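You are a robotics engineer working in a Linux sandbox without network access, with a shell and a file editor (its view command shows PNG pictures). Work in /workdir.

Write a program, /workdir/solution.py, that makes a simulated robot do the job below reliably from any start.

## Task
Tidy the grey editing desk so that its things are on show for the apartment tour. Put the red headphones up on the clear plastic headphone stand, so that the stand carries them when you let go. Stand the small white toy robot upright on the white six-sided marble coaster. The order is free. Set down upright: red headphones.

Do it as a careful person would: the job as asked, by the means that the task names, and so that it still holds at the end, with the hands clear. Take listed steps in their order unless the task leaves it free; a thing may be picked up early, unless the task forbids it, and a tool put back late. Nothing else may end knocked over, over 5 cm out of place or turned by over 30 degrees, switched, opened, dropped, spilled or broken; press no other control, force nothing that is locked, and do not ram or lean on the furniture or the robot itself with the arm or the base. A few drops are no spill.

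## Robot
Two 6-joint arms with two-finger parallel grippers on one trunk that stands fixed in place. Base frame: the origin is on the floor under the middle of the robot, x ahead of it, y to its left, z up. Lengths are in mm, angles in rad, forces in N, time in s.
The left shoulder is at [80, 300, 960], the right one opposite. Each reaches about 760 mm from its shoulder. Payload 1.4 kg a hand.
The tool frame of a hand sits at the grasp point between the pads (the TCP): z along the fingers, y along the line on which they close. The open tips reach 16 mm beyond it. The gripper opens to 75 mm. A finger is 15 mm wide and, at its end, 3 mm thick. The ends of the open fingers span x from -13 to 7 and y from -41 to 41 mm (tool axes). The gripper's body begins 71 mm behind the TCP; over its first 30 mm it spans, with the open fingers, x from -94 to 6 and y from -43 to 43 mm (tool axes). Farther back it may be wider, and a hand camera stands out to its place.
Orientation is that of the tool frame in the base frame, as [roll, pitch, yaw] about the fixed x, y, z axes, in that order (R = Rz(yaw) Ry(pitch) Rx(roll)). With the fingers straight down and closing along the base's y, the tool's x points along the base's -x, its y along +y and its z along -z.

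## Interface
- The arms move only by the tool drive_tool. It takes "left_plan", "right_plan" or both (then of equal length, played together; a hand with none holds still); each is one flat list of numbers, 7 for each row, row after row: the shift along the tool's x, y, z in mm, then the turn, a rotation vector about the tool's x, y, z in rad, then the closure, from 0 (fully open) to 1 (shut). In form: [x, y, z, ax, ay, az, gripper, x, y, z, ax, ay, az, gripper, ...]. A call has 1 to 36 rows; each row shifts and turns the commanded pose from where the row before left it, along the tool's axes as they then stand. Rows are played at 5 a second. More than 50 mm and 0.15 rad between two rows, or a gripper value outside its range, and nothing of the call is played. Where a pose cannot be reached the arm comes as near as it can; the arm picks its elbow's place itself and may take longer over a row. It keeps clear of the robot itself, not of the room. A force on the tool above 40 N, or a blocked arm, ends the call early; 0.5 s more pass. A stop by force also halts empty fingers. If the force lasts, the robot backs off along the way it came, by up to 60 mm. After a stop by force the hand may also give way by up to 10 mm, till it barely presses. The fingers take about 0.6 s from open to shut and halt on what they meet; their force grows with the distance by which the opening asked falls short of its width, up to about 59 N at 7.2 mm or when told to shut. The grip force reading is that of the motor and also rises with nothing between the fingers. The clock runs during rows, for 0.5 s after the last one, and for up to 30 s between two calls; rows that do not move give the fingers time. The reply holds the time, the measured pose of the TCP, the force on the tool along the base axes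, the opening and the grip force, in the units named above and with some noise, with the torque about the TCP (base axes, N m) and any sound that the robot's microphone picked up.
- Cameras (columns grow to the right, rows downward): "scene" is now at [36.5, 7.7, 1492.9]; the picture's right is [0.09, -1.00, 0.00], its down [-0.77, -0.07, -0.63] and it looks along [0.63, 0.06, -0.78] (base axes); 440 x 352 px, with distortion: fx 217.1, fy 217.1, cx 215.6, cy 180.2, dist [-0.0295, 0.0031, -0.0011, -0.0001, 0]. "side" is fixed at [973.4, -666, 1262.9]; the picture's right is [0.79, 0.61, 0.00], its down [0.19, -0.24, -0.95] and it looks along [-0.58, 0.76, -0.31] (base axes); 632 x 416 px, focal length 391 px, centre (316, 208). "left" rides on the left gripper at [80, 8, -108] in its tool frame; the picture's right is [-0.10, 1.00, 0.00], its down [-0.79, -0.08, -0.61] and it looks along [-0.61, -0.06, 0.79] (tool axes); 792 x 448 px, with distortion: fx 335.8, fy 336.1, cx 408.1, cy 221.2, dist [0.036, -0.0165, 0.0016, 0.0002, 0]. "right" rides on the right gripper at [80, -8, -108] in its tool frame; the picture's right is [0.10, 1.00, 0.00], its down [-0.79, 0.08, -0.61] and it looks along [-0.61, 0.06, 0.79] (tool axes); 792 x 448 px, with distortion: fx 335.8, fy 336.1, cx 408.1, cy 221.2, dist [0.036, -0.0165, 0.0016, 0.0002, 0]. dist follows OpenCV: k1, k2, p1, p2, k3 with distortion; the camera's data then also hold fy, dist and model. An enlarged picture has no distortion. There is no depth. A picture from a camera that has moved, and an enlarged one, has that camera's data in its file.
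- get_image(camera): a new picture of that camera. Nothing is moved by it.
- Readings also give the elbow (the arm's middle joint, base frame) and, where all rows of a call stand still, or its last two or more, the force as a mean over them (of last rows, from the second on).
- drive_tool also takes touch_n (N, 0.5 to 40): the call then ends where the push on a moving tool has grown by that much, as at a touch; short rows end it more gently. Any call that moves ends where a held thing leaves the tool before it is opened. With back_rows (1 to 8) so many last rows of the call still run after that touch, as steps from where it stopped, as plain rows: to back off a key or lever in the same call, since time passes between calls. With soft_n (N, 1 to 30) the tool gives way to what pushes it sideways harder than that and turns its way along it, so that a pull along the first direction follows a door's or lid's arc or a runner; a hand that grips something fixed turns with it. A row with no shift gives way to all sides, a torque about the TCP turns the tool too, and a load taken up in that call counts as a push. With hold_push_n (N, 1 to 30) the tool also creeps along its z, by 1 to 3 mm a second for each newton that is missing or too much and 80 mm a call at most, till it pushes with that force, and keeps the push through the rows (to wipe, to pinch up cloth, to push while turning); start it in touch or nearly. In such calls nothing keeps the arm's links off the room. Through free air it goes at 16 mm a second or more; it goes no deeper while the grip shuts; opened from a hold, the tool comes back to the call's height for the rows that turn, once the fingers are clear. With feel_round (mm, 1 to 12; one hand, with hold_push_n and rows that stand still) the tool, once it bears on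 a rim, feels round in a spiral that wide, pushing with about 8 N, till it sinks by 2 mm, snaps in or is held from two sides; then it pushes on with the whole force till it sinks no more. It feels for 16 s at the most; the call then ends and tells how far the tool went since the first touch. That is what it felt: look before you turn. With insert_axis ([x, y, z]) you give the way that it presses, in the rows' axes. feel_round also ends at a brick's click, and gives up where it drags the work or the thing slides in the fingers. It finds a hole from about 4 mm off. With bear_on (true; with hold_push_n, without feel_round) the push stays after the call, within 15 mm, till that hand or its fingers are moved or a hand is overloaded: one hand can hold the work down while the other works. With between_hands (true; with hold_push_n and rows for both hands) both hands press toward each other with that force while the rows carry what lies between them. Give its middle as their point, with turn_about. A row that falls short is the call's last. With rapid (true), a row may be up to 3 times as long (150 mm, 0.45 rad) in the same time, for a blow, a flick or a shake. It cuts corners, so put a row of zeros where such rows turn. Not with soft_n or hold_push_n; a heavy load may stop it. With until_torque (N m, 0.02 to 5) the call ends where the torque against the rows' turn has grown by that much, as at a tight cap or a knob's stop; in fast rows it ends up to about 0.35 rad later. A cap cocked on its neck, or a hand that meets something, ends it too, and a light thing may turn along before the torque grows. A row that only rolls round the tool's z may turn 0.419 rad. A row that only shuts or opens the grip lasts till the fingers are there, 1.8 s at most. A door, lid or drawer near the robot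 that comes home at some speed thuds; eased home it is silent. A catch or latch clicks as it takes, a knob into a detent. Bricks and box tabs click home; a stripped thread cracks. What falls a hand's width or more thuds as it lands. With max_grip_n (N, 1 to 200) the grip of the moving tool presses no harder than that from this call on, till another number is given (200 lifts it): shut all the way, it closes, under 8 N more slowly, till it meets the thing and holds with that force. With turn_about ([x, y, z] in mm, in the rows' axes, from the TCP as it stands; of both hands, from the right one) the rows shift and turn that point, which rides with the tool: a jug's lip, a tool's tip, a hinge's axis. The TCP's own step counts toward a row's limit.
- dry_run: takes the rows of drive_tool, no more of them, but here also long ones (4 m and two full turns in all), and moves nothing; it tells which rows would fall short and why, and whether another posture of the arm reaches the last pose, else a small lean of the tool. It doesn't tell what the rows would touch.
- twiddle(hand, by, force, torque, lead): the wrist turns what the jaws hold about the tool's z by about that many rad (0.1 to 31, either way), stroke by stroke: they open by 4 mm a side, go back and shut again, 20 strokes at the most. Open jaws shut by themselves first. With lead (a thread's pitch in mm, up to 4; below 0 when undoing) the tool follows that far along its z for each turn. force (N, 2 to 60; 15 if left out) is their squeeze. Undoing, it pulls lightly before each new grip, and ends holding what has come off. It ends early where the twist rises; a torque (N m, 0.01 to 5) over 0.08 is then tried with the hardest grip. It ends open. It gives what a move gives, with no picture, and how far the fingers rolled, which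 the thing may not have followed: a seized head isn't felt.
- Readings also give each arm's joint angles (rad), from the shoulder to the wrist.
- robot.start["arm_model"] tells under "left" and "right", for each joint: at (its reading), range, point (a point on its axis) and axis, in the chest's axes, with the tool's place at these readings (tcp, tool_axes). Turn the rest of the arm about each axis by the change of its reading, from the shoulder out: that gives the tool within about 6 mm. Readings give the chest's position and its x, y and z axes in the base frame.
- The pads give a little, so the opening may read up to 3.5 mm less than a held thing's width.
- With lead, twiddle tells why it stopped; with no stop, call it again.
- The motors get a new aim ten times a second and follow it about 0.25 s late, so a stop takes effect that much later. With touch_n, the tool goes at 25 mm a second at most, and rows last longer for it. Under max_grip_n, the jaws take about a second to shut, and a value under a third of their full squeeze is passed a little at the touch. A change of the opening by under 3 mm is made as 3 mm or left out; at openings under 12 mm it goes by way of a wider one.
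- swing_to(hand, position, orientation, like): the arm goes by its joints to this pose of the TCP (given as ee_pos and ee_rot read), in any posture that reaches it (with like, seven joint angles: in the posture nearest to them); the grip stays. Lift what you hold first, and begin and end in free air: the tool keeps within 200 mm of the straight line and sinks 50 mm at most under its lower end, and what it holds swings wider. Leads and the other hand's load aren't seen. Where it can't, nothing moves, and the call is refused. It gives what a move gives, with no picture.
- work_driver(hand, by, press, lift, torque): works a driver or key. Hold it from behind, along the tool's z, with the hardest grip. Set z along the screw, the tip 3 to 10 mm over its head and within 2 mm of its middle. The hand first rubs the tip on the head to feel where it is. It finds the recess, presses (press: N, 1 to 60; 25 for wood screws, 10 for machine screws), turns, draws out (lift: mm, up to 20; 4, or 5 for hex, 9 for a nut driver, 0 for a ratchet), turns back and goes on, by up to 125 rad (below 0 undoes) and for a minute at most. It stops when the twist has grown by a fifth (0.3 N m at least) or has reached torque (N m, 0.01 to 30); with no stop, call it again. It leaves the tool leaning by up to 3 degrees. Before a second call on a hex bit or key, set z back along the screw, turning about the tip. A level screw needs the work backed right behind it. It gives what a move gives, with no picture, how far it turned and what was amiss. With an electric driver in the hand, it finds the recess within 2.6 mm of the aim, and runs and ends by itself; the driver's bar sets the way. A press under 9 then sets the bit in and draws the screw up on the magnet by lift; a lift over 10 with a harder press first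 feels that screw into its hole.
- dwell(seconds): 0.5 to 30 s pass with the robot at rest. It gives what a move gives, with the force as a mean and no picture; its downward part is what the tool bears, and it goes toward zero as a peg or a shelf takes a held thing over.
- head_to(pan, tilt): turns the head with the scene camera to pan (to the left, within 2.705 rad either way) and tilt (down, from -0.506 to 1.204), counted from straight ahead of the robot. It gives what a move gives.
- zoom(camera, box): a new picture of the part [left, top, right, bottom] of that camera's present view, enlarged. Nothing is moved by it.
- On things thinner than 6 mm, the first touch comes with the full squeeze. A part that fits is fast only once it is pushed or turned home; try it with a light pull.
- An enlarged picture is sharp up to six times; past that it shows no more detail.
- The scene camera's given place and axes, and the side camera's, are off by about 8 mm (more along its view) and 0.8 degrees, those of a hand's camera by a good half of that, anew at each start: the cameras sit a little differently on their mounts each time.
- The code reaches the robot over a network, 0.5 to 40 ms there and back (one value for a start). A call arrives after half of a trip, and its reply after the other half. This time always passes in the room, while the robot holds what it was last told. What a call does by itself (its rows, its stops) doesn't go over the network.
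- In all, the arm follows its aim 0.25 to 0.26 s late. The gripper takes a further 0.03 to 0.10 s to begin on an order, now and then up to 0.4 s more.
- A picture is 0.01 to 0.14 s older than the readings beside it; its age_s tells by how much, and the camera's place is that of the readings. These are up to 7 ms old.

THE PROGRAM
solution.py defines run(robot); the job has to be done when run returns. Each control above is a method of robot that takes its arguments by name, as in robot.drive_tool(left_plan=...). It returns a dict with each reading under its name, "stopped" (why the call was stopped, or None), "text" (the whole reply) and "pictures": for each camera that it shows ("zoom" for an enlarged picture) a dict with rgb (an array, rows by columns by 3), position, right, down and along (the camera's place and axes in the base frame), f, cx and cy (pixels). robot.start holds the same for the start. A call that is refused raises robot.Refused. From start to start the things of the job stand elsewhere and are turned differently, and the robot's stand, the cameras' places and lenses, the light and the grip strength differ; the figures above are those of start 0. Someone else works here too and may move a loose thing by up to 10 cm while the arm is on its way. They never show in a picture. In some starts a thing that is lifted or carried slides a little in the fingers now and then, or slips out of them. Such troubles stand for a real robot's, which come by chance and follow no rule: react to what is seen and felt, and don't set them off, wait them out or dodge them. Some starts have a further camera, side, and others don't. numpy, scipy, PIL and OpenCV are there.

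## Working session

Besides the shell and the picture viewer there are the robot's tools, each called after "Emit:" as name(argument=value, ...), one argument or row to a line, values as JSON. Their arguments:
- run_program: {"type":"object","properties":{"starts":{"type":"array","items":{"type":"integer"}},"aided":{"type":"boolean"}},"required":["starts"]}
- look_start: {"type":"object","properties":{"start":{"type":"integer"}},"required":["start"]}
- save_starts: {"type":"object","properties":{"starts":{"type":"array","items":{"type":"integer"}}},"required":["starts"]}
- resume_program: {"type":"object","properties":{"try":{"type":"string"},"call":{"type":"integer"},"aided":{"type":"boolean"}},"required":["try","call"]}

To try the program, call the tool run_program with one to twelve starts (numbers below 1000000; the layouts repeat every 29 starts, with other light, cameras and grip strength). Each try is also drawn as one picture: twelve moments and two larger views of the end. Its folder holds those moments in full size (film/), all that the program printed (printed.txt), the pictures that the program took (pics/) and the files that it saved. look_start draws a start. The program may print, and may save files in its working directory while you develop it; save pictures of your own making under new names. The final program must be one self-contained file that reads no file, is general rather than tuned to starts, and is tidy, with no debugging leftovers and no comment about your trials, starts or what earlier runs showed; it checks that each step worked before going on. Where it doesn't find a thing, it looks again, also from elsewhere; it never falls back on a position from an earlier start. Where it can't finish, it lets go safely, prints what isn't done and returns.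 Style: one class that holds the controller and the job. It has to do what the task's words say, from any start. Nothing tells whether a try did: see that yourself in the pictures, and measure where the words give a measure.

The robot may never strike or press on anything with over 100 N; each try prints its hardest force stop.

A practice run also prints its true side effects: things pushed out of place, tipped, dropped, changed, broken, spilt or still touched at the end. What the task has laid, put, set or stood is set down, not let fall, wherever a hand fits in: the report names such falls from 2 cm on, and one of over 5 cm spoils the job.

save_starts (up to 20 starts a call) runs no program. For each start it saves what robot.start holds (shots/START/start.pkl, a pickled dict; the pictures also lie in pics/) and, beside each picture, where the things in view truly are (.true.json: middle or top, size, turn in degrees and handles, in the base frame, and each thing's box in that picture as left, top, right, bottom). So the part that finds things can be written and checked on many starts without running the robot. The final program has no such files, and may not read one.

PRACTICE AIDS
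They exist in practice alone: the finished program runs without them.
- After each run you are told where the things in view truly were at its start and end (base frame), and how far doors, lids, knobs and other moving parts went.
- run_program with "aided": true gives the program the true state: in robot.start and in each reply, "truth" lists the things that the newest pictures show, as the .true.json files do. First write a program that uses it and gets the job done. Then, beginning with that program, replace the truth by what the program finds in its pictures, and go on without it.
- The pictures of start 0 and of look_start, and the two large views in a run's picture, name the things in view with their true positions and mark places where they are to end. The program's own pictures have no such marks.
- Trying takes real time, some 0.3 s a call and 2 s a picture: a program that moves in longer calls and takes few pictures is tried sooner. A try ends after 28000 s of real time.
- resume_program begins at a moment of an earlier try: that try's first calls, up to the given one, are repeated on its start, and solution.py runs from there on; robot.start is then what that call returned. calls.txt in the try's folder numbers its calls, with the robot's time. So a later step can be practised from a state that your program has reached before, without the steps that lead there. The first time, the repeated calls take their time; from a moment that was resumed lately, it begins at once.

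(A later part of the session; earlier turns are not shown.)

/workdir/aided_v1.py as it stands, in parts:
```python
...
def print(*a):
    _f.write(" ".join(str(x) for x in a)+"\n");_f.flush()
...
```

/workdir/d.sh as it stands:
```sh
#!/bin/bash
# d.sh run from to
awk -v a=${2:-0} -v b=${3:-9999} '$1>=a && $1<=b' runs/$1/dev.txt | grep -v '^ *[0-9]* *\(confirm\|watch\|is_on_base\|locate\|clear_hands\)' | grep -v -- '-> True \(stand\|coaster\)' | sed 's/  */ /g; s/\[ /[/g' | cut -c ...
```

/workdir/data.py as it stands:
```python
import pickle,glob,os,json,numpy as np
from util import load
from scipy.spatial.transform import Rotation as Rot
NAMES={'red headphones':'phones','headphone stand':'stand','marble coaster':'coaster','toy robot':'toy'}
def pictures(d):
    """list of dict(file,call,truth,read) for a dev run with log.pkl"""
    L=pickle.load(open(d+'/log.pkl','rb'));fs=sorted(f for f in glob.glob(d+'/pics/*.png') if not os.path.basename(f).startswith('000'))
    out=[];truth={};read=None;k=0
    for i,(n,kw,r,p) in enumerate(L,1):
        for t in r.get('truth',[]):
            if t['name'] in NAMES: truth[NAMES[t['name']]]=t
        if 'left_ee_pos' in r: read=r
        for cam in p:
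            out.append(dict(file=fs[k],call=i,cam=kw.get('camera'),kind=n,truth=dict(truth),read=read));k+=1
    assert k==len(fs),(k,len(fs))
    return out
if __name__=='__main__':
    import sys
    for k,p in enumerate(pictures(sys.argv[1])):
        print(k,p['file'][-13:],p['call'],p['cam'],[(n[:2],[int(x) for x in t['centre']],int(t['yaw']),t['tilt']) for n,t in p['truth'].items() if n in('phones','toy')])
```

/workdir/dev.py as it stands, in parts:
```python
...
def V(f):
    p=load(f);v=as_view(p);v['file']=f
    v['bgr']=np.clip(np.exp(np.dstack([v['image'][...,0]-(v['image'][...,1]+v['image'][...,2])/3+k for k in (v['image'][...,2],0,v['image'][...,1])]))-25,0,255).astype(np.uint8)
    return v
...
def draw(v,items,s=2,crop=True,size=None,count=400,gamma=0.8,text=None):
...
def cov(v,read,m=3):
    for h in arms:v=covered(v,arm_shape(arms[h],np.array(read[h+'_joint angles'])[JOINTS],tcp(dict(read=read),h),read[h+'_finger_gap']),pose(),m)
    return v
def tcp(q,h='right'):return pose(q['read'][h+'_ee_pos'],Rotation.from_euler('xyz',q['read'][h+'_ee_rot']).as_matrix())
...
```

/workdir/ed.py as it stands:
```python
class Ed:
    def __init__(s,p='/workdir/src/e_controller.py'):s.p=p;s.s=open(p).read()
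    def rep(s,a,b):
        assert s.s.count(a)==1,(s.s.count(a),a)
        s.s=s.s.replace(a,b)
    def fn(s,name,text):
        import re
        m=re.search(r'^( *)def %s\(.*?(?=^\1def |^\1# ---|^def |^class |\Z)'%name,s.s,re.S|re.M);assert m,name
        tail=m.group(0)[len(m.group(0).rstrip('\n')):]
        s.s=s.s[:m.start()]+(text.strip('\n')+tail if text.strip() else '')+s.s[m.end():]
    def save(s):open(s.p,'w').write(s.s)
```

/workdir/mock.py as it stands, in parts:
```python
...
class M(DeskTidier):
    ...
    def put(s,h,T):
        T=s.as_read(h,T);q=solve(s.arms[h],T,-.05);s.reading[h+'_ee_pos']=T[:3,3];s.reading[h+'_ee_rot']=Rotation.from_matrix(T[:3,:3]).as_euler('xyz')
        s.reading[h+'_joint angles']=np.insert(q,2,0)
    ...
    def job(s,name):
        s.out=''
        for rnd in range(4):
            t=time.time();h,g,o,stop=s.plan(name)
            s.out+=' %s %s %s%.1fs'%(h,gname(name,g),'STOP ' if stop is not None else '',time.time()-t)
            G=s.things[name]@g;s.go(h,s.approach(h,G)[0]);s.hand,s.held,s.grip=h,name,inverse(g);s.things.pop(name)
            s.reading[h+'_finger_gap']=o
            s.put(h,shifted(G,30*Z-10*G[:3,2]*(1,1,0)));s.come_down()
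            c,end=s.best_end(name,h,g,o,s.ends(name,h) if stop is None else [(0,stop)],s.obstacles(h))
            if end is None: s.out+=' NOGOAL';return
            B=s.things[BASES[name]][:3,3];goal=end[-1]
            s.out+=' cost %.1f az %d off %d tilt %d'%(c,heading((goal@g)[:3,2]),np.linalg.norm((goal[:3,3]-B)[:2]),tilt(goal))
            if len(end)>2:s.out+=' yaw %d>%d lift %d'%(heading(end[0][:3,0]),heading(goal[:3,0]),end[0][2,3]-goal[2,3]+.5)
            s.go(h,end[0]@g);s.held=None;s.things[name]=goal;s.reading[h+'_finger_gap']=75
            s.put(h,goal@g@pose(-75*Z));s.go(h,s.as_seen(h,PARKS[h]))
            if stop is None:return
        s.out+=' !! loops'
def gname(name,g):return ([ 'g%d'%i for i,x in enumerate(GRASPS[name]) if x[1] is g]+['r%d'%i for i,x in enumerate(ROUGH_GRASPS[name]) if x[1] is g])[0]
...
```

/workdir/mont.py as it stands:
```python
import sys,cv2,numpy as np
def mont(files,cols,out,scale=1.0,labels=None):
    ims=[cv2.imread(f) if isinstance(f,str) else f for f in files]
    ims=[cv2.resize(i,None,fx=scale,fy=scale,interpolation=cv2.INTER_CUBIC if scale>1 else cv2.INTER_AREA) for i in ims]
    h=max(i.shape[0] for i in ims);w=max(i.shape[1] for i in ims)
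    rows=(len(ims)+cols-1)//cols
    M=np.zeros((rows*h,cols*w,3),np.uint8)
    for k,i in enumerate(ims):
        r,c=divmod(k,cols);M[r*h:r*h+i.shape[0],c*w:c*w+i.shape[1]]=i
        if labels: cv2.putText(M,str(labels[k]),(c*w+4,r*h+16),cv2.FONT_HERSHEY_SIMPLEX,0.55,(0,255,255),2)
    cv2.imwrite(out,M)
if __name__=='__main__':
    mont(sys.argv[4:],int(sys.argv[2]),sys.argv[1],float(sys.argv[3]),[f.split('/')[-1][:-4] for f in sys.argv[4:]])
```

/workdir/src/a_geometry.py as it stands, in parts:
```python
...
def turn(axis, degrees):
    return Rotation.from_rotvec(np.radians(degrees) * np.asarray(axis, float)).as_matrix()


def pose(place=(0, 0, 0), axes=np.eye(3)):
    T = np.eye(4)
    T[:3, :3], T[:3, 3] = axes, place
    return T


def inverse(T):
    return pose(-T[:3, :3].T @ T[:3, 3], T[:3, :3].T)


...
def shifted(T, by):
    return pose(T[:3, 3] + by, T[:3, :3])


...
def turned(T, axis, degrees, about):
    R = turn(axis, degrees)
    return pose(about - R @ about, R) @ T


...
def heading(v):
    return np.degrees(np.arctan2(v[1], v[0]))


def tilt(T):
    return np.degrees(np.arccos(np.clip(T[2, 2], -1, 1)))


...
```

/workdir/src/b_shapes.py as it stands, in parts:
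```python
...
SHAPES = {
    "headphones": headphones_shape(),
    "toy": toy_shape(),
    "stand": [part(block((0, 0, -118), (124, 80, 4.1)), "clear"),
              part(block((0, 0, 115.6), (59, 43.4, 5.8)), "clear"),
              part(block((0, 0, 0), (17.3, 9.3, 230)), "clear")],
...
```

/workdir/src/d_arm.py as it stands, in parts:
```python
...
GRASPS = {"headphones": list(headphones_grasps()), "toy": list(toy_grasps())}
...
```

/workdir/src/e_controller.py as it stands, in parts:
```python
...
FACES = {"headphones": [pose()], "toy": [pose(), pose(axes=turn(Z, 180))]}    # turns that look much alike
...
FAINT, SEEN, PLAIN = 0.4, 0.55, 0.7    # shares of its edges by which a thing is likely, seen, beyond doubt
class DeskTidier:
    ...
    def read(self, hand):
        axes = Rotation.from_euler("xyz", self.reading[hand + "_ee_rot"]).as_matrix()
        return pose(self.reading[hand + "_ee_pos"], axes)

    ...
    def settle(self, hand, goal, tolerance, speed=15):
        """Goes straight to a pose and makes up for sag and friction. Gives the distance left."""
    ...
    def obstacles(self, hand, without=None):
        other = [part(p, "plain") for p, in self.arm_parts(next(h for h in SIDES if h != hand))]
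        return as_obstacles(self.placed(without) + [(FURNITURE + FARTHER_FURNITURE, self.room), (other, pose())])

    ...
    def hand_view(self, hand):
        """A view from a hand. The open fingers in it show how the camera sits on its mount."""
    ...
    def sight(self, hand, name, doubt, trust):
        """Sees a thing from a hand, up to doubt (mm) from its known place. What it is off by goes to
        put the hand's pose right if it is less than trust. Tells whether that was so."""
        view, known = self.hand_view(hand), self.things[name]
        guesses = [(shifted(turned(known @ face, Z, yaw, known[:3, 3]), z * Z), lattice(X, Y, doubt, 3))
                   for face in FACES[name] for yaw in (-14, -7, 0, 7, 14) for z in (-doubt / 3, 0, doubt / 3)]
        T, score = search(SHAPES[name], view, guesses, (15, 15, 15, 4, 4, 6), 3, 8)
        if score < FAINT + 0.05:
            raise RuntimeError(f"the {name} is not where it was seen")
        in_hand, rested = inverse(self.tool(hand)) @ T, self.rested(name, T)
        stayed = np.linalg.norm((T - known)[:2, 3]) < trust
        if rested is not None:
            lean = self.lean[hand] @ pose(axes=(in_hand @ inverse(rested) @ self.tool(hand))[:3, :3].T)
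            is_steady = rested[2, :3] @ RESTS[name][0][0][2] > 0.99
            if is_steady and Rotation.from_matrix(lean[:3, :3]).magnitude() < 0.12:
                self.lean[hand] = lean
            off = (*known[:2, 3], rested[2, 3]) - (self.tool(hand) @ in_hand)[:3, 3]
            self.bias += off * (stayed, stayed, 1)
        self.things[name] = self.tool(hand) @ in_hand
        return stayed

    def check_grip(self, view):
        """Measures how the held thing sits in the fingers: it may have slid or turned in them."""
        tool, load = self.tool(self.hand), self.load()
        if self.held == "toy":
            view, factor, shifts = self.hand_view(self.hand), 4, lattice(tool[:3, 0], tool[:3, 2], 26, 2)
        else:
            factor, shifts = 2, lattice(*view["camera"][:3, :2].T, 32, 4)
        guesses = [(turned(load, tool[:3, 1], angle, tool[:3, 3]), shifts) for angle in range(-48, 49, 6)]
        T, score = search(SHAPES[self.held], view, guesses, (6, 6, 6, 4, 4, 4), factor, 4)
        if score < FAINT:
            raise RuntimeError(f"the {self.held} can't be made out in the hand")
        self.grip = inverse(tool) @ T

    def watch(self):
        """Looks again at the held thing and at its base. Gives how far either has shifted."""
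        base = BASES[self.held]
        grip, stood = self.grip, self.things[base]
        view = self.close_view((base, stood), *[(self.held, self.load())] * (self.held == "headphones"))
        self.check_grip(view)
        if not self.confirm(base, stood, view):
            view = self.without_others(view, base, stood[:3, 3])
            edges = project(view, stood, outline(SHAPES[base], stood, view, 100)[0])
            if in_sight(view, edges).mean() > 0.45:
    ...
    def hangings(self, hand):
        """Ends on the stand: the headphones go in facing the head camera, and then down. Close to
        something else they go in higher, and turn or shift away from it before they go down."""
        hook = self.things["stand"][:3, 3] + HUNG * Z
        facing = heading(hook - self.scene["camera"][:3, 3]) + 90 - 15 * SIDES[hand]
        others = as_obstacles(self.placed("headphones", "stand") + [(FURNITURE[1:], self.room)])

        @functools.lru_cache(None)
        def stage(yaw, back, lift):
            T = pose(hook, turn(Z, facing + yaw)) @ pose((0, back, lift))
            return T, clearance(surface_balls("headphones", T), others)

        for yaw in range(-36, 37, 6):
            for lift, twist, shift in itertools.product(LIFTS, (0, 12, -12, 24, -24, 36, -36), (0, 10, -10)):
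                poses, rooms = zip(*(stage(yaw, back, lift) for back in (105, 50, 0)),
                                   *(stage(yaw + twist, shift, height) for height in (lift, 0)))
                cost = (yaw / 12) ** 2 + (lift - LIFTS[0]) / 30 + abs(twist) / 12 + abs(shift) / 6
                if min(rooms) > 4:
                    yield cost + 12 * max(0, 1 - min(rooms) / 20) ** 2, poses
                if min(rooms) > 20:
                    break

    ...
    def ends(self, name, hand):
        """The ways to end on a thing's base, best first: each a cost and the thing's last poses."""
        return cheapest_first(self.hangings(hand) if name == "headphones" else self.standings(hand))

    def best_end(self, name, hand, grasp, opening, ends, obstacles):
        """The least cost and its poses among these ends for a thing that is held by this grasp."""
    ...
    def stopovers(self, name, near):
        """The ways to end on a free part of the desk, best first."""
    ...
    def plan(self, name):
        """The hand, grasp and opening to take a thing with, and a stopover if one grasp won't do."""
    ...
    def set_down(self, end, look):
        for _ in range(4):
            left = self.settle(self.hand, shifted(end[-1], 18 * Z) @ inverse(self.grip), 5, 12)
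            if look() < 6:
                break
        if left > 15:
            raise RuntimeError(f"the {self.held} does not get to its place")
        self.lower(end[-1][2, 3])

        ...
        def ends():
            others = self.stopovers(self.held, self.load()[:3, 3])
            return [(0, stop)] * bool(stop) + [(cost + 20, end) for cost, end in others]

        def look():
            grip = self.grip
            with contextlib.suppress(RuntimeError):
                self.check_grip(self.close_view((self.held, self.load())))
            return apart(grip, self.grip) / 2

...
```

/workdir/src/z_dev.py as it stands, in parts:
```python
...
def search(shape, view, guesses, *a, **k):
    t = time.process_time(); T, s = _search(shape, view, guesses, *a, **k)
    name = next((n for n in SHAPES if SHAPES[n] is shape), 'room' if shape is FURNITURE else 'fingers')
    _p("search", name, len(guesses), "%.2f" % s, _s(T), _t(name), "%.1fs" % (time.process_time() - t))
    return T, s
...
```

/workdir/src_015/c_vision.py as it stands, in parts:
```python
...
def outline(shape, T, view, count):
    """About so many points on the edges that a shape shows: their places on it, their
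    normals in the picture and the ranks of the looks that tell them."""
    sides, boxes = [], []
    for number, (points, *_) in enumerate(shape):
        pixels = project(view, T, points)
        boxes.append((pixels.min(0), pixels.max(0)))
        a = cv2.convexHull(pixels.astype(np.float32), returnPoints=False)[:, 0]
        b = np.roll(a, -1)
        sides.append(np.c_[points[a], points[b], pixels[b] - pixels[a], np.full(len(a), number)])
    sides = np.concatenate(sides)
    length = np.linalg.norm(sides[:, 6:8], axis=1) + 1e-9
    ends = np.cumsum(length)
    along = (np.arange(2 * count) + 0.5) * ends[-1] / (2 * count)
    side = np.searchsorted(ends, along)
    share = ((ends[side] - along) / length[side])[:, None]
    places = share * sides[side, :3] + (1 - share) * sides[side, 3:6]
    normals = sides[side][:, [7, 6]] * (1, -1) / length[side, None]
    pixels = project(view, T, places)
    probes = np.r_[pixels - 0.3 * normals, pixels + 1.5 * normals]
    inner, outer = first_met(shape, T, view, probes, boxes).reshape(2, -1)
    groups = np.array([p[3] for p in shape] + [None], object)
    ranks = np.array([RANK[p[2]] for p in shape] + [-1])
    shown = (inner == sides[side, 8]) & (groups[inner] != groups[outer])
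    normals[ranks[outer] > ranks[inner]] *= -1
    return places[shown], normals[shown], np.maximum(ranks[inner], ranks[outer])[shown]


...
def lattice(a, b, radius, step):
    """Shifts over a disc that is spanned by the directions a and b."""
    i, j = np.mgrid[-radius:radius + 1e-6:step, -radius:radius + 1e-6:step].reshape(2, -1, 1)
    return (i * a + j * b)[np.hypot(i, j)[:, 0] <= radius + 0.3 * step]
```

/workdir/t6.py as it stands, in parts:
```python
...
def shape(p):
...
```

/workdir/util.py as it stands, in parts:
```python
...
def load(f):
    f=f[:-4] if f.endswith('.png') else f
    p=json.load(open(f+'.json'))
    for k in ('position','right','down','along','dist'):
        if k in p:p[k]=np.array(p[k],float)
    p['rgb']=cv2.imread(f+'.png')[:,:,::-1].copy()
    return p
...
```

View /workdir/v/a.png

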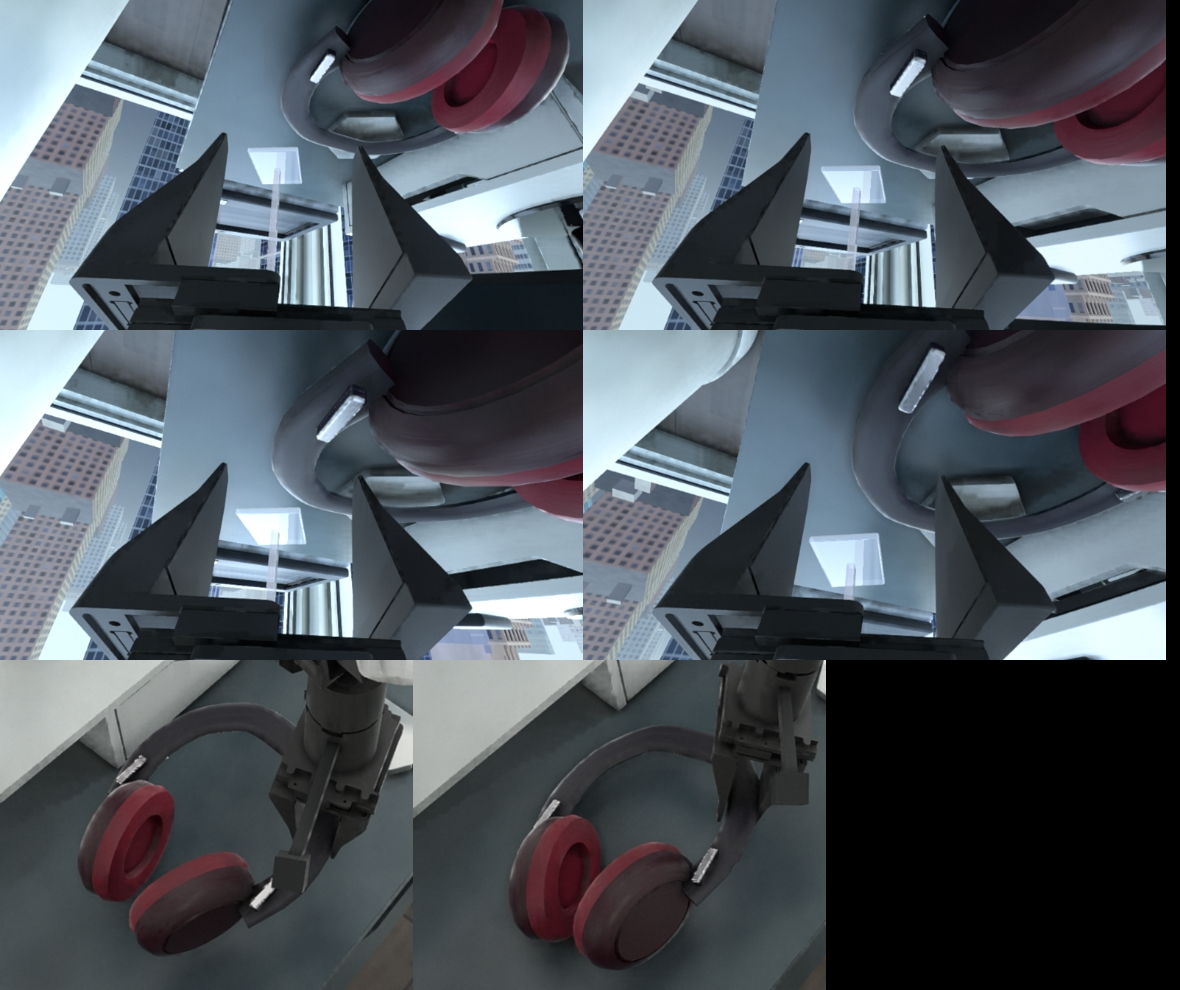

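```bash
cd /workdir && python - <<'E'
import glob,re,collections,numpy as np
R=collections.defaultdict(list)
for f in sorted(glob.glob('runs/01[1-6]*/dev.txt')):
    L=open(f).read().split('\n');cur=None
    for l in L:
        m=re.match(r'\s*\d+\s+sight \w+ (\w+) (\d+)',l)
        if m:cur=(m[1],min(int(m[2]),40));continue
        m=re.match(r'\s*\d+\s+search (headphones|toy) (\d+) ([\d.]+)',l)
        if m and cur:R[cur].append(float(m[3]));cur=None
        elif m and m[2]=='17':R[m[1],'held'].append(float(m[3]))
for k,v in R.items():print(k,len(v),np.sort(v)[:8],np.median(v))
E
```

```text
('headphones', 40) 53 [0.47 0.48 0.49 0.57 0.58 0.6  0.61 0.61] 0.65
('headphones', 15) 53 [0.   0.   0.31 0.33 0.46 0.49 0.49 0.53] 0.59
('headphones', 12) 49 [0.26 0.44 0.46 0.47 0.51 0.51 0.51 0.52] 0.54
('headphones', 'held') 499 [0.21 0.28 0.29 0.3  0.31 0.34 0.36 0.39] 0.72
('toy', 40) 38 [0.64 0.66 0.68 0.69 0.7  0.71 0.71 0.72] 0.76
('toy', 15) 38 [0.59 0.67 0.69 0.69 0.7  0.7  0.71 0.72] 0.74
('toy', 12) 38 [0.59 0.68 0.69 0.7  0.7  0.72 0.72 0.72] 0.75
('toy', 'held') 180 [0.03 0.07 0.21 0.23 0.51 0.55 0.56 0.56] 0.66
```

```bash
cd /workdir && python - <<'E'
import glob,re
for f in sorted(glob.glob('runs/01[1-6]*/dev.txt')):
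    L=open(f).read().split('\n');cur=None;out=[]
    for l in L:
        m=re.match(r'\s*\d+\s+sight \w+ (\w+) (\d+)',l)
        if m:cur=(m[1],m[2]);continue
        m=re.match(r'\s*(\d+)\s+search (headphones|toy) (\d+) ([\d.]+)',l)
        if m and cur:
            if float(m[4])<.52:out.append('%s:%s%s=%s'%(m[1],cur[0][0],cur[1],m[4]))
            cur=None
        elif m and m[3]=='17' and float(m[4])<.5:out.append('%s:%sH=%s'%(m[1],m[2][0],m[4]))
    if out:print(f[5:-8],*out)
E
```

```text
011_start24 78:tH=0.21 80:tH=0.23 104:tH=0.07 106:tH=0.03
013_start11 19:h12=0.51
013_start2 22:h12=0.51
015_start201 104:h12=0.51 233:h15=0.49 237:h12=0.47 301:h15=0.49 305:h12=0.46 313:hH=0.43 315:hH=0.44 420:hH=0.39 421:hH=0.40 425:hH=0.47 427:hH=0.48 429:hH=0.43 431:hH=0.36 432:hH=0.31 434:hH=0.46 436:hH=0.34 438:hH=0.30 440:hH=0.47 442:hH=0.28 445:hH=0.29 462:h15=0.46 464:h12=0.26 506:h15=0.31 514:h42=0.47 517:h15=0.00 525:h42=0.48 528:h15=0.33 536:h42=0.49 540:h15=0.00
016_start24 41:h12=0.44
016_start27 30:hH=0.21
```

```bash
cd /workdir && ./d.sh 015_start201 416 520 150 | grep "plan\|-> right\|XX\|sight\|put_aside\|hang" | tr '\n' ';' | cut -c1-2500; cat > t11.py <<'E'
from dev import *
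P={p['call']:p for p in pictures('runs/015_start201')}
ims=[cv2.imread(P[c]['file']) for c in (462,464,506,514,517,420,432,442)]
ims=[cv2.resize(i,(int(i.shape[1]*250/i.shape[0]),250)) for i in ims]
W=1340;rows=[np.hstack(ims[a:b]) for a,b in ((0,3),(3,5),(5,8))]
cv2.imwrite('v/a.png',np.vstack([np.pad(r,((0,0),(0,W-r.shape[1]),(0,0))) for r in rows]))
E
python t11.py
```

```text
420 XX watch the headphones can't be made out in the hand;420 XX carry the headphones can't be made out in the hand;431 XX watch the headphones can't be made out in the hand;431 XX carry the headphones can't be made out in the hand;431 put_aside;457 plan headphones;457 -> right g18 stop None;459 sight right headphones 42 45;461 sight right headphones 15 15;463 sight right headphones 12 10;464 XX sight the headphones is not where it was seen;464 XX pick the headphones is not where it was seen;473 plan toy;473 XX plan no hand can take the toy to the coaster;477 plan toy;477 XX plan no hand can take the toy to the coaster;481 plan toy;481 XX plan no hand can take the toy to the coaster;485 plan toy;485 XX plan no hand can take the toy to the coaster;489 plan toy;489 XX plan no hand can take the toy to the coaster;493 plan toy;493 XX plan no hand can take the toy to the coaster;501 plan headphones;501 -> right g18 stop None;503 sight right headphones 42 45;505 sight right headphones 15 15;506 XX sight the headphones is not where it was seen;506 XX pick the headphones is not where it was seen;511 plan headphones;511 -> right g18 stop None;513 sight right headphones 42 45;516 sight right headphones 15 15;517 XX sight the headphones is not where it was seen;517 XX pick the headphones is not where it was seen;
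```

View /workdir/v/a.png

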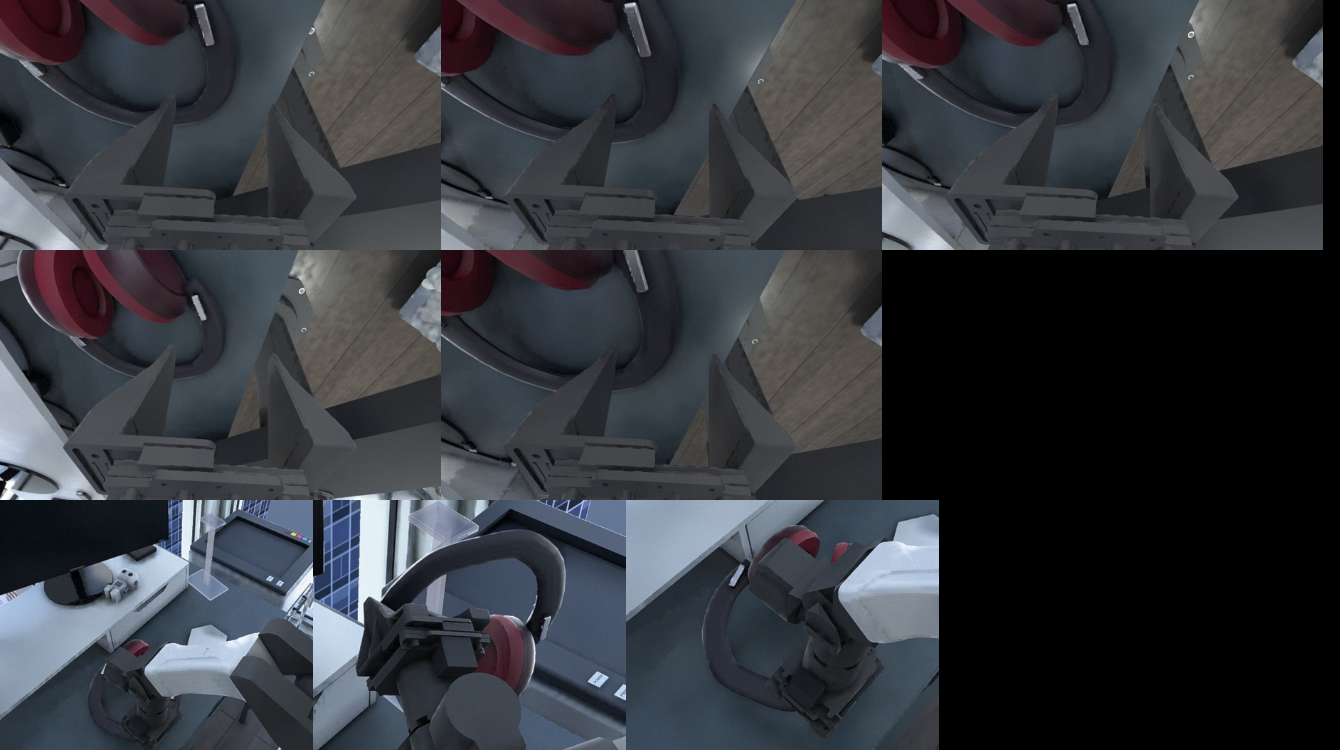

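```bash
cd /workdir && export OMP_NUM_THREADS=1 OPENBLAS_NUM_THREADS=1 && ./d.sh 015_start201 497 518 170 | grep "search head\|->\|drive"; cat > t12.py <<'E'
from dev import *
P={p['call']:p for p in pictures('runs/015_start201')}
ims=[]
for c in (464,506,514,517):
    p=P[c];v=V(p['file']);v=cov(v,p['read'],5);T=tcp(p)
    g=GRASPS['headphones'][18][1];best=(None,0)
    guesses=[(T@pose(z*Z+x*X)@inverse(g),lattice(X,Y,30,3)) for z,x in((0,0),(20,0),(38,0),(55,0),(70,0),(100,-15),(130,-30))]
    H,s=search(SHAPES['headphones'],v,guesses,(15,15,15,4,4,6),3,8)
    print(c,s,H[:3,3],tilt(H),heading(H[:3,0]));ims.append(draw(v,[(SHAPES['headphones'],H)],1,False,660))
mont(ims,2,'v/a.png')
E
python t12.py
```

```text
497 -> True toy [702.1 73.8 878.7] yaw -128 tilt 86.8
497 -> False off [126.2 223.2 59.6]
500 search headphones 60 0.67 [447. 48.5 795.5] yaw -110 tilt 102.0 0.5s
500 search headphones 0 0.00 None 0.0s
500 search headphones 31 0.00 [782.2 -188.1 905.5] yaw -12 tilt 0.0 0.3s
500 search headphones 204 0.67 [446.8 48.4 795.6] yaw -110 tilt 102.2 0.9s
500 -> True headphones [446.8 48.4 795.6] yaw -110 tilt 101.9
501 -> True toy [702.1 73.8 878.7] yaw -128 tilt 86.8
501 -> False off [-446.6 264.6 -224.4]
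501 -> right g18 stop None
502 drive right 28 t=582 [403.1 -59.7 900.1] F [-5.2, -3.6, -1.2] gap 74.9 !!! ['stops so far: 1']
504 search headphones 15 0.58 [447.7 48.9 794.5] yaw -110 tilt 102.4 0.4s
504 -> [446.8 48.4 795. ] yaw -113 tilt 100.1 bias [-5.8 2.1 -10.7] lean [-1.9 -0.2 0.2] mount 0.70
505 drive right 6 t=585 [367.3 -25.7 854. ] F [2.1, 1.7, -0.3] gap 74.9 !!! ['stops so far: 1']
506 search headphones 15 0.31 [434.1 55.9 789. ] yaw -123 tilt 104.5 0.3s
507 drive right 28 t=591 [347.7 -309.2 938.8] F [-0.4, 1.0, -2.2] gap 74.9 !!! ['stops so far: 1']
510 search headphones 60 0.68 [446.7 48.5 795.6] yaw -110 tilt 101.8 0.5s
510 search headphones 0 0.00 None 0.0s
510 search headphones 31 0.00 [782. -188.2 905.6] yaw -12 tilt 0.0 0.3s
510 search headphones 204 0.68 [446.8 48.5 795.6] yaw -110 tilt 102.1 0.9s
510 -> True headphones [446.7 48.5 795.6] yaw -110 tilt 101.8
511 -> True toy [702.1 73.8 878.7] yaw -129 tilt 86.8
511 -> False off [-446.6 264.6 -224.4]
511 -> right g18 stop None
512 drive right 27 t=600 [400. -59.2 899.9] F [-3.5, -3.4, -0.7] gap 74.9 !!! ['stops so far: 1']
514 search headphones 15 0.47 [432.1 72.2 751.3] yaw -108 tilt 104.5 0.5s
514 -> [443.7 65.2 766.9] yaw -114 tilt 103.1 bias [-5.8 2.1 -10.7] lean [-1.9 -0.2 0.2] mount 0.70
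515 drive right 10 t=603 [358.3 -13.8 827.5] F [-0.1, -1.4, 1.4] gap 74.9 !!! ['stops so far: 1']
516 drive right 2 t=604 [355.8 -12. 815.2] F [-2.8, -3.1, 0.9] gap 74.9 !!! ['stops so far: 1']
517 search headphones 15 0.00 [431.7 62.2 761.9] yaw -107 tilt 103.1 0.2s
518 drive right 28 t=611 [345.4 -314.3 940. ] F [-0.5, 2.1, -3.5] gap 74.9 !!! ['stops so far: 1']
464 0.510324368856817 [445.9  61.4 798.6] 101.42979502044305 -111.42724833383122
506 0.5497446803447115 [445.6  56.5 798.4] 101.35202030170488 -108.92218626240137
514 0.6314821623350996 [447.1  54.8 797.5] 101.3762354700849 -109.01687798035563
517 0.4936467824291918 [444.8  57.5 798.6] 101.41747732479527 -108.80404449047697
```

View /workdir/v/a.png

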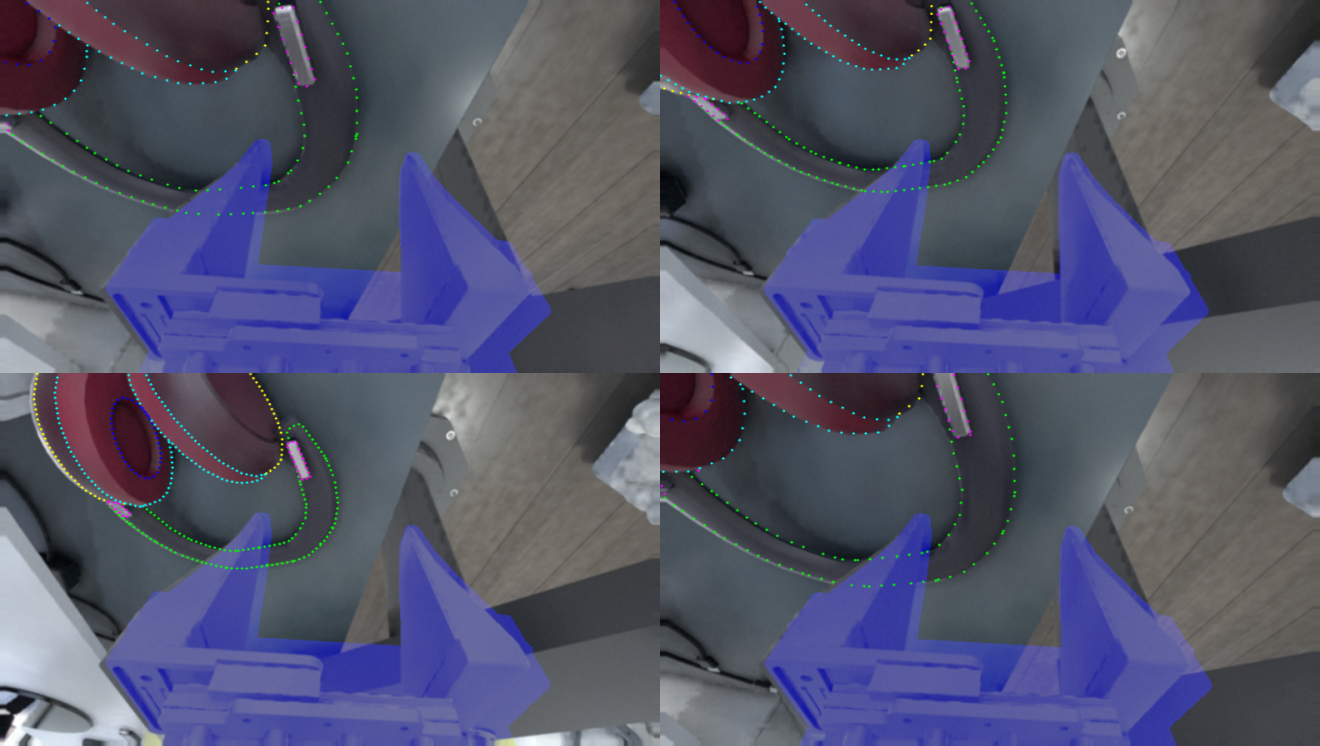

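```bash
cd /workdir && export OMP_NUM_THREADS=1 OPENBLAS_NUM_THREADS=1 && cat util.py; cat > t13.py <<'E'
from mock import *
P={p['call']:p for p in pictures('runs/015_start201')}
ims=[]
for c in (464,506,514,517):
    p=P[c];m=M(27);m.reading=p['read'];m.bias=np.array([-5.8,2.1,-10.7]);m.lean['right']=pose(axes=turn((-1.9,-.2,.2),1))
    m.call=lambda *a,**k:{'pictures':{'right':load(p['file'])}}
    v=m.hand_view('right');v['bgr']=V(p['file'])['bgr']
    m.things['headphones']=pose((446.8,48.4,795),turn(Z,-110)@turn(X,101))
    k=m.things['headphones']
    try:m.sight('right','headphones',54 if c==514 else 15,15)
    except RuntimeError as e:print(e)
    H=m.things['headphones'];print(c,v['open'].mean(),H[:3,3],m.bias,m.mounts['right'][1]);ims.append(draw(v,[(SHAPES['headphones'],k)],1,False,660))
mont(ims,2,'v/a.png')
E
python t13.py
```

```text
import json,cv2,numpy as np
from scipy.spatial.transform import Rotation as Rot
def load(f):
    f=f[:-4] if f.endswith('.png') else f
    p=json.load(open(f+'.json'))
    for k in ('position','right','down','along','dist'):
        if k in p:p[k]=np.array(p[k],float)
    p['rgb']=cv2.imread(f+'.png')[:,:,::-1].copy()
    return p
def proj(p,X):
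    d=np.atleast_2d(X)-p['position'];z=d@p['along'];x=d@p['right']/z;y=d@p['down']/z
    if 'dist' in p:
        k1,k2,p1,p2,k3=p['dist'];r=x*x+y*y;s=1+k1*r+k2*r*r
        x,y=x*s+2*p1*x*y+p2*(r+2*x*x),y*s+p1*(r+2*y*y)+2*p2*x*y
    return np.c_[p['cx']+p['f']*x,p['cy']+p.get('fy',p['f'])*y]
def ray(p,uv):
    uv=np.atleast_2d(np.array(uv,float))
    K=np.array([[p['f'],0,p['cx']],[0,p.get('fy',p['f']),p['cy']],[0,0,1]])
    n=cv2.undistortPoints(uv[:,None,:],K,p.get('dist',np.zeros(5)))[:,0]
    d=n[:,:1]*p['right']+n[:,1:]*p['down']+p['along']
    return d/np.linalg.norm(d,axis=1)[:,None]
def onz(p,uv,z):
    d=ray(p,uv);return p['position']+d*((z-p['position'][2])/d[:,2:])
def grid(f,out,box=None,s=3,step=20,gamma=1.0):
    im=cv2.imread(f) if isinstance(f,str) else f
    if gamma!=1: im=(255*(im/255.)**gamma).astype(np.uint8)
    if box is None: box=(0,0,im.shape[1],im.shape[0])
    x0,y0,x1,y1=box
    im=cv2.resize(im[y0:y1,x0:x1],None,fx=s,fy=s,interpolation=cv2.INTER_CUBIC)
    for x in range((x0//step+1)*step,x1,step):
        for y in range((y0//step+1)*step,y1,step):
            cv2.circle(im,(int((x-x0+.5)*s),int((y-y0+.5)*s)),1,(0,255,0),-1)
        cv2.putText(im,str(x),(int((x-x0)*s)-12,12),0,0.4,(0,255,255),1)
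    for y in range((y0//step+1)*step,y1,step): cv2.putText(im,str(y),(0,int((y-y0)*s)+4),0,0.4,(0,255,255),1)
    if out: cv2.imwrite(out,im)
    return im
464 0.744070165945166 [437.4  62.1 795. ] [-5.8  2.1 -2.5] 0.5501955849816434
506 0.7540809884559885 [446.8  48.4 795. ] [ 1.9 -6.8 -1.1] 0.0
514 0.7450622294372294 [446.8  48.4 795. ] [ 3.7 -4.  -2.7] 0.553558434970995
517 0.7446902056277056 [446.8  48.4 795. ] [ 4.9 -7.7 -3.5] 0.5383583382276141
```

View /workdir/v/a.png

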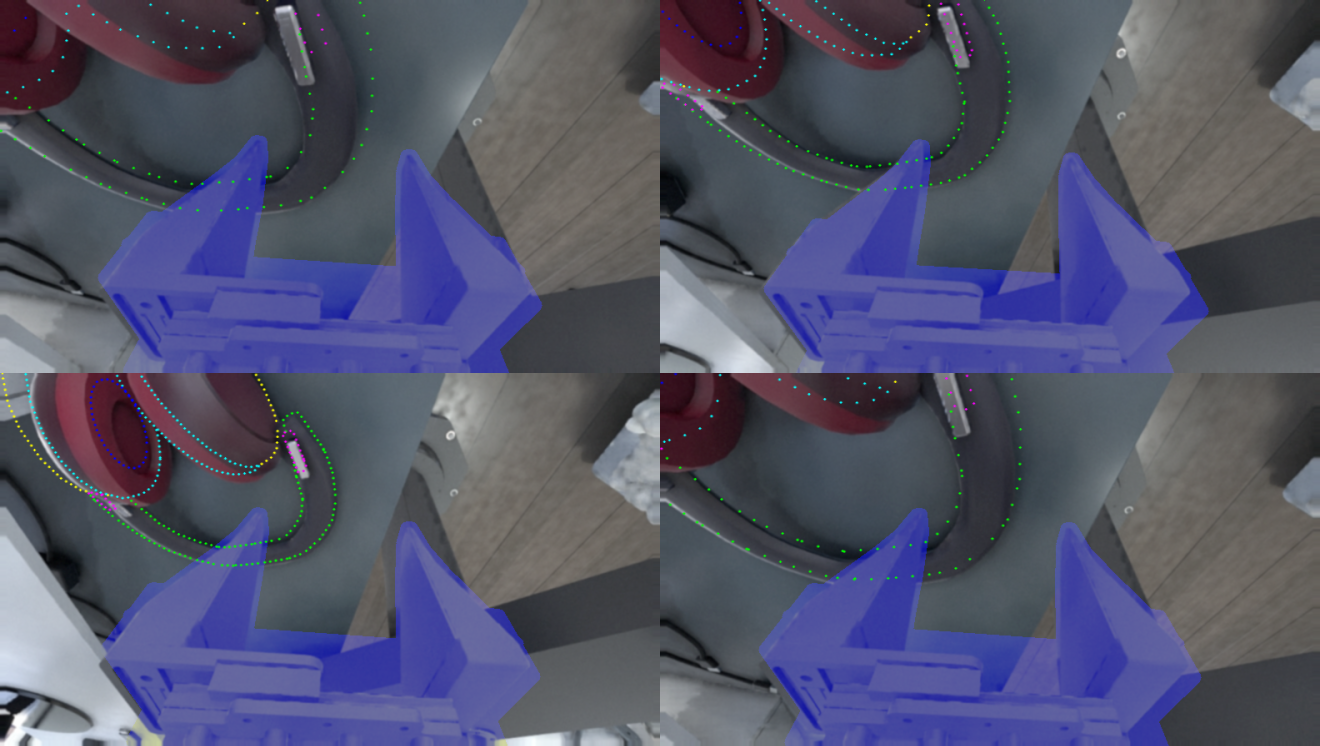

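```bash
cd /workdir && export OMP_NUM_THREADS=1 OPENBLAS_NUM_THREADS=1 && python - <<'E'
from ed import Ed
e=Ed()
e.rep('''        guesses = [(shifted(turned(known @ face, Z, yaw, known[:3, 3]), z * Z), lattice(X, Y, doubt, 3))
                   for face in FACES[name] for yaw in (-14, -7, 0, 7, 14) for z in (-doubt / 3, 0, doubt / 3)]
        T, score = search(SHAPES[name], view, guesses, (15, 15, 15, 4, 4, 6), 3, 8)
        if score < FAINT + 0.05:
''','''        heights = (-15, -7, 0, 7, 15) if doubt > 20 else (-5, 0, 5)
        guesses = [(shifted(turned(known @ face, Z, yaw, known[:3, 3]), z * Z), lattice(X, Y, doubt, 3))
                   for face in FACES[name] for yaw in (-14, -7, 0, 7, 14) for z in heights]
        T, score = search(SHAPES[name], view, guesses, (15, 15, 15, 4, 4, 6), 3, 10)
        if score < FAINT or abs(T[2, 3] - known[2, 3]) > 28:
''')
e.fn('check_grip','''
    def check_grip(self, view):
        """Measures how the held thing sits in the fingers: it may have slid, swung or twisted in them."""
        tool, load = self.tool(self.hand), self.load()
        x, y, z, middle = tool[:3].T
        if self.held == "toy":
            view, factor, shifts = self.hand_view(self.hand), 4, lattice(x, z, 26, 2)
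        else:
            factor, shifts = 2, lattice(*view["camera"][:3, :2].T, 32, 4)
        swung = [turned(load, y, angle, middle) for angle in range(-48, 49, 6)]
        twisted = (turned(T, axis, angle, middle)
                   for T in swung[2:-2:2] for axis in (x, z) for angle in (-36, -24, -12, 12, 24, 36))
        best = None, 0.0
        for poses in (swung, twisted):
            found = search(SHAPES[self.held], view, [(T, shifts) for T in poses], (6, 6, 6, 4, 4, 4), factor, 5)
            best = found if found[1] > best[1] + 0.04 else best
            if best[1] > SEEN:
                break
        if best[1] < FAINT:
            raise RuntimeError(f"the {self.held} can't be made out in the hand")
        self.grip = inverse(tool) @ best[0]
''')
e.rep('''                if min(rooms) > 20:
''','''                if min(rooms) > 20 and shift < 0:
''')
e.rep("abs(twist) / 12 + abs(shift) / 6","abs(twist) / 12 + abs(shift) / 3")
e.rep('''            left = self.settle(self.hand, shifted(end[-1], 18 * Z) @ inverse(self.grip), 5, 12)
            if look() < 6:
                break
        if left > 15:
''','''            self.settle(self.hand, shifted(end[-1], 18 * Z) @ inverse(self.grip), 5, 12)
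            if look() < 6:
                break
        if np.linalg.norm((self.load() - end[-1])[:2, 3]) > 20:
''')
e.save()
c=Ed('/workdir/src/c_vision.py')
c.rep('''    sides, boxes = [], []
''','''    sides, boxes, size = [], [], np.array(view["open"].shape[::-1])
''')
c.rep('''        sides.append(np.c_[points[a], points[b], pixels[b] - pixels[a], np.full(len(a), number)])
    sides = np.concatenate(sides)
    length = np.linalg.norm(sides[:, 6:8], axis=1) + 1e-9
''','''        near = pixels.clip(-0.25 * size, 1.25 * size)
        sides.append(np.c_[points[a], points[b], pixels[b] - pixels[a], np.full(len(a), number), near[b] - near[a]])
    sides = np.concatenate(sides)
    length = np.linalg.norm(sides[:, 9:], axis=1) + 1e-9
''')
c.rep('''    normals = sides[side][:, [7, 6]] * (1, -1) / length[side, None]
''','''    normals = sides[side][:, [7, 6]] * (1, -1)
    normals /= np.linalg.norm(normals, axis=1)[:, None] + 1e-9
''')
c.save()
E
cat > t14.py <<'E'
from mock import *
from multiprocessing import Pool
def one(n):
    out=''
    for piv,tw in ((12,0),(24,0),(36,0),(0,12),(0,24),(24,24),(36,12)):
        m=M(n);name='headphones';h,g,o,_=m.plan(name) if not out else keep;keep=(h,g,o,_)
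        H=m.things.pop(name);G=shifted(H@g,70*Z);H=shifted(H,70*Z)
        for ax,a in((G[:3,1],piv),(G[:3,0],tw)):H=min((turned(H,ax,s*a,G[:3,3]) for s in(1,-1)),key=lambda T:T[2,3])
        m.hand,m.held,m.grip=h,name,inverse(G)@H;m.put(h,G);m.reading[h+'_finger_gap']=30
        c,end=m.best_end(name,h,inverse(m.grip),30,m.ends(name,h),m.obstacles(h))
        c2,end=m.best_end(name,h,inverse(m.grip),30,m.stopovers(name,H[:3,3]),m.obstacles(h))
        out+=' %d/%d: %4.1f %4.1f |'%(piv,tw,c,c2)
    return '%2d %s'%(n,gname(name,g))+out
with Pool(2) as p:print('\n'.join(p.map(one,range(0,29))))
E
python t14.py
```

```text
 0 g0 12/0:  inf  3.6 | 24/0:  inf  5.7 | 36/0:  inf  inf | 0/12:  0.5  4.1 | 0/24:  0.5  5.0 | 24/24:  0.7  7.1 | 36/12:  inf  inf |
 1 g0 12/0:  4.9  3.7 | 24/0:  5.5  5.9 | 36/0:  inf  inf | 0/12:  0.3  4.1 | 0/24:  0.4  5.1 | 24/24:  0.5  inf | 36/12:  5.6  inf |
 2 g0 12/0:  inf  3.6 | 24/0:  inf  5.7 | 36/0:  inf  inf | 0/12:  1.1  4.1 | 0/24:  0.6  5.0 | 24/24:  3.3  9.4 | 36/12:  inf  inf |
 3 g0 12/0:  5.2  3.7 | 24/0:  inf  5.9 | 36/0:  inf  inf | 0/12:  0.4  4.1 | 0/24:  0.6  5.0 | 24/24:  inf  7.2 | 36/12:  inf  inf |
 4 g0 12/0:  5.1  3.7 | 24/0:  5.8  5.9 | 36/0:  inf  inf | 0/12:  0.8  4.1 | 0/24:  2.4  5.0 | 24/24:  1.1  inf | 36/12:  5.8  inf |
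 5 g3 12/0:  0.3  3.7 | 24/0:  2.9  3.7 | 36/0:  inf  5.0 | 0/12:  0.4  4.0 | 0/24:  0.7  5.1 | 24/24:  0.9  5.0 | 36/12:  5.1  6.0 |
 6 g0 12/0:  inf  3.6 | 24/0:  8.6  5.7 | 36/0:  inf  inf | 0/12:  1.6  4.1 | 0/24:  1.2  5.0 | 24/24:  0.5  9.4 | 36/12:  6.4  inf |
 7 g0 12/0: 11.9  3.6 | 24/0:  inf  5.7 | 36/0:  inf  inf | 0/12:  0.3  4.1 | 0/24:  0.4  5.0 | 24/24:  1.1  inf | 36/12:  inf  inf |
 8 g0 12/0:  6.9  3.6 | 24/0:  6.1  5.7 | 36/0:  inf  inf | 0/12:  0.5  4.1 | 0/24:  1.3  5.0 | 24/24:  0.4  inf | 36/12:  5.2  inf |
 9 g0 12/0: 15.0  3.6 | 24/0: 17.4  5.7 | 36/0:  inf  inf | 0/12:  1.3  4.1 | 0/24:  0.3  5.0 | 24/24:  0.7  inf | 36/12:  inf  inf |
10 g3 12/0:  3.1  3.6 | 24/0: 10.1  3.7 | 36/0: 10.4  4.7 | 0/12:  1.4  3.9 | 0/24:  0.8  5.1 | 24/24:  0.6  5.0 | 36/12:  2.5  7.1 |
11 g0 12/0:  5.9  3.7 | 24/0:  6.9  5.9 | 36/0:  inf  inf | 0/12:  0.7  4.1 | 0/24:  1.3  5.0 | 24/24:  1.4  inf | 36/12:  inf  inf |
12 g0 12/0:  5.9  3.6 | 24/0:  5.7  5.7 | 36/0:  inf  inf | 0/12:  0.2  4.1 | 0/24:  0.3  5.0 | 24/24:  2.1  inf | 36/12:  inf  inf |
13 g0 12/0:  5.4  3.6 | 24/0:  6.3  5.7 | 36/0:  inf  inf | 0/12:  0.6  4.1 | 0/24:  0.3  5.0 | 24/24:  0.8  inf | 36/12:  6.4  inf |
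14 g0 12/0:  9.7  3.6 | 24/0:  7.3  5.7 | 36/0:  inf  inf | 0/12:  0.8  4.1 | 0/24:  0.3  5.0 | 24/24:  0.2  7.1 | 36/12:  5.8  inf |
15 g0 12/0:  inf  3.7 | 24/0:  inf  5.9 | 36/0:  inf  inf | 0/12:  0.3  4.1 | 0/24:  1.2  5.0 | 24/24:  0.5  9.6 | 36/12:  inf  inf |
16 g0 12/0:  6.3  3.6 | 24/0:  6.5  5.7 | 36/0:  inf  inf | 0/12:  1.7  4.1 | 0/24:  2.0  5.0 | 24/24:  5.8  inf | 36/12:  inf  inf |
17 g0 12/0:  inf  3.7 | 24/0:  inf  5.9 | 36/0:  inf  inf | 0/12:  0.6  4.1 | 0/24:  0.3  5.0 | 24/24:  1.5  7.2 | 36/12:  inf  inf |
18 g0 12/0:  8.3  3.6 | 24/0:  7.0  5.7 | 36/0:  inf  inf | 0/12:  0.7  4.1 | 0/24:  0.3  5.0 | 24/24:  0.2  inf | 36/12:  5.6  inf |
19 g3 12/0:  3.2  3.5 | 24/0:  9.5  3.5 | 36/0: 10.8  4.7 | 0/12:  1.0  3.9 | 0/24:  1.3  5.0 | 24/24:  1.3  4.9 | 36/12:  3.6  5.1 |
20 g3 12/0:  1.2  3.5 | 24/0:  5.8  3.5 | 36/0:  inf  4.7 | 0/12:  0.3  3.9 | 0/24:  0.5  5.0 | 24/24:  1.7  4.9 | 36/12:  inf  5.3 |
21 g0 12/0:  inf  3.7 | 24/0: 12.4  5.9 | 36/0:  inf  inf | 0/12:  1.3  4.1 | 0/24:  0.6  5.1 | 24/24:  1.0  9.3 | 36/12:  inf  inf |
22 g0 12/0:  5.6  3.9 | 24/0:  6.4  5.9 | 36/0:  inf  inf | 0/12:  0.8  4.1 | 0/24:  1.9  5.0 | 24/24:  1.9  7.6 | 36/12:  inf  inf |
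23 g0 12/0:  inf  3.7 | 24/0:  inf  5.9 | 36/0:  inf  inf | 0/12:  1.0  4.1 | 0/24:  2.5  5.0 | 24/24:  1.5  inf | 36/12:  inf  inf |
24 g3 12/0:  3.7  3.5 | 24/0:  9.6  3.7 | 36/0:  8.0  4.7 | 0/12:  1.5  4.0 | 0/24:  0.9  5.0 | 24/24:  0.9  4.9 | 36/12:  1.9  6.7 |
25 g3 12/0:  4.5  3.5 | 24/0:  9.2  3.5 | 36/0:  inf  4.7 | 0/12:  1.6  3.9 | 0/24:  2.3  5.0 | 24/24:  4.3  4.9 | 36/12:  inf  5.3 |
26 g0 12/0:  4.8  3.6 | 24/0:  5.1  5.7 | 36/0:  inf  inf | 0/12:  0.4  4.1 | 0/24:  1.1  5.0 | 24/24:  0.4 10.9 | 36/12:  5.3  inf |
27 g3 12/0:  inf  3.5 | 24/0:  inf  3.5 | 36/0:  inf  4.5 | 0/12: 11.1  3.9 | 0/24: 10.3  5.0 | 24/24: 12.6  4.9 | 36/12:  inf  6.4 |
28 g3 12/0:  5.1  3.5 | 24/0:  9.7  3.5 | 36/0:  inf  4.5 | 0/12:  2.0  3.9 | 0/24:  2.3  5.0 | 24/24:  4.6  4.9 | 36/12:  inf  6.4 |
```

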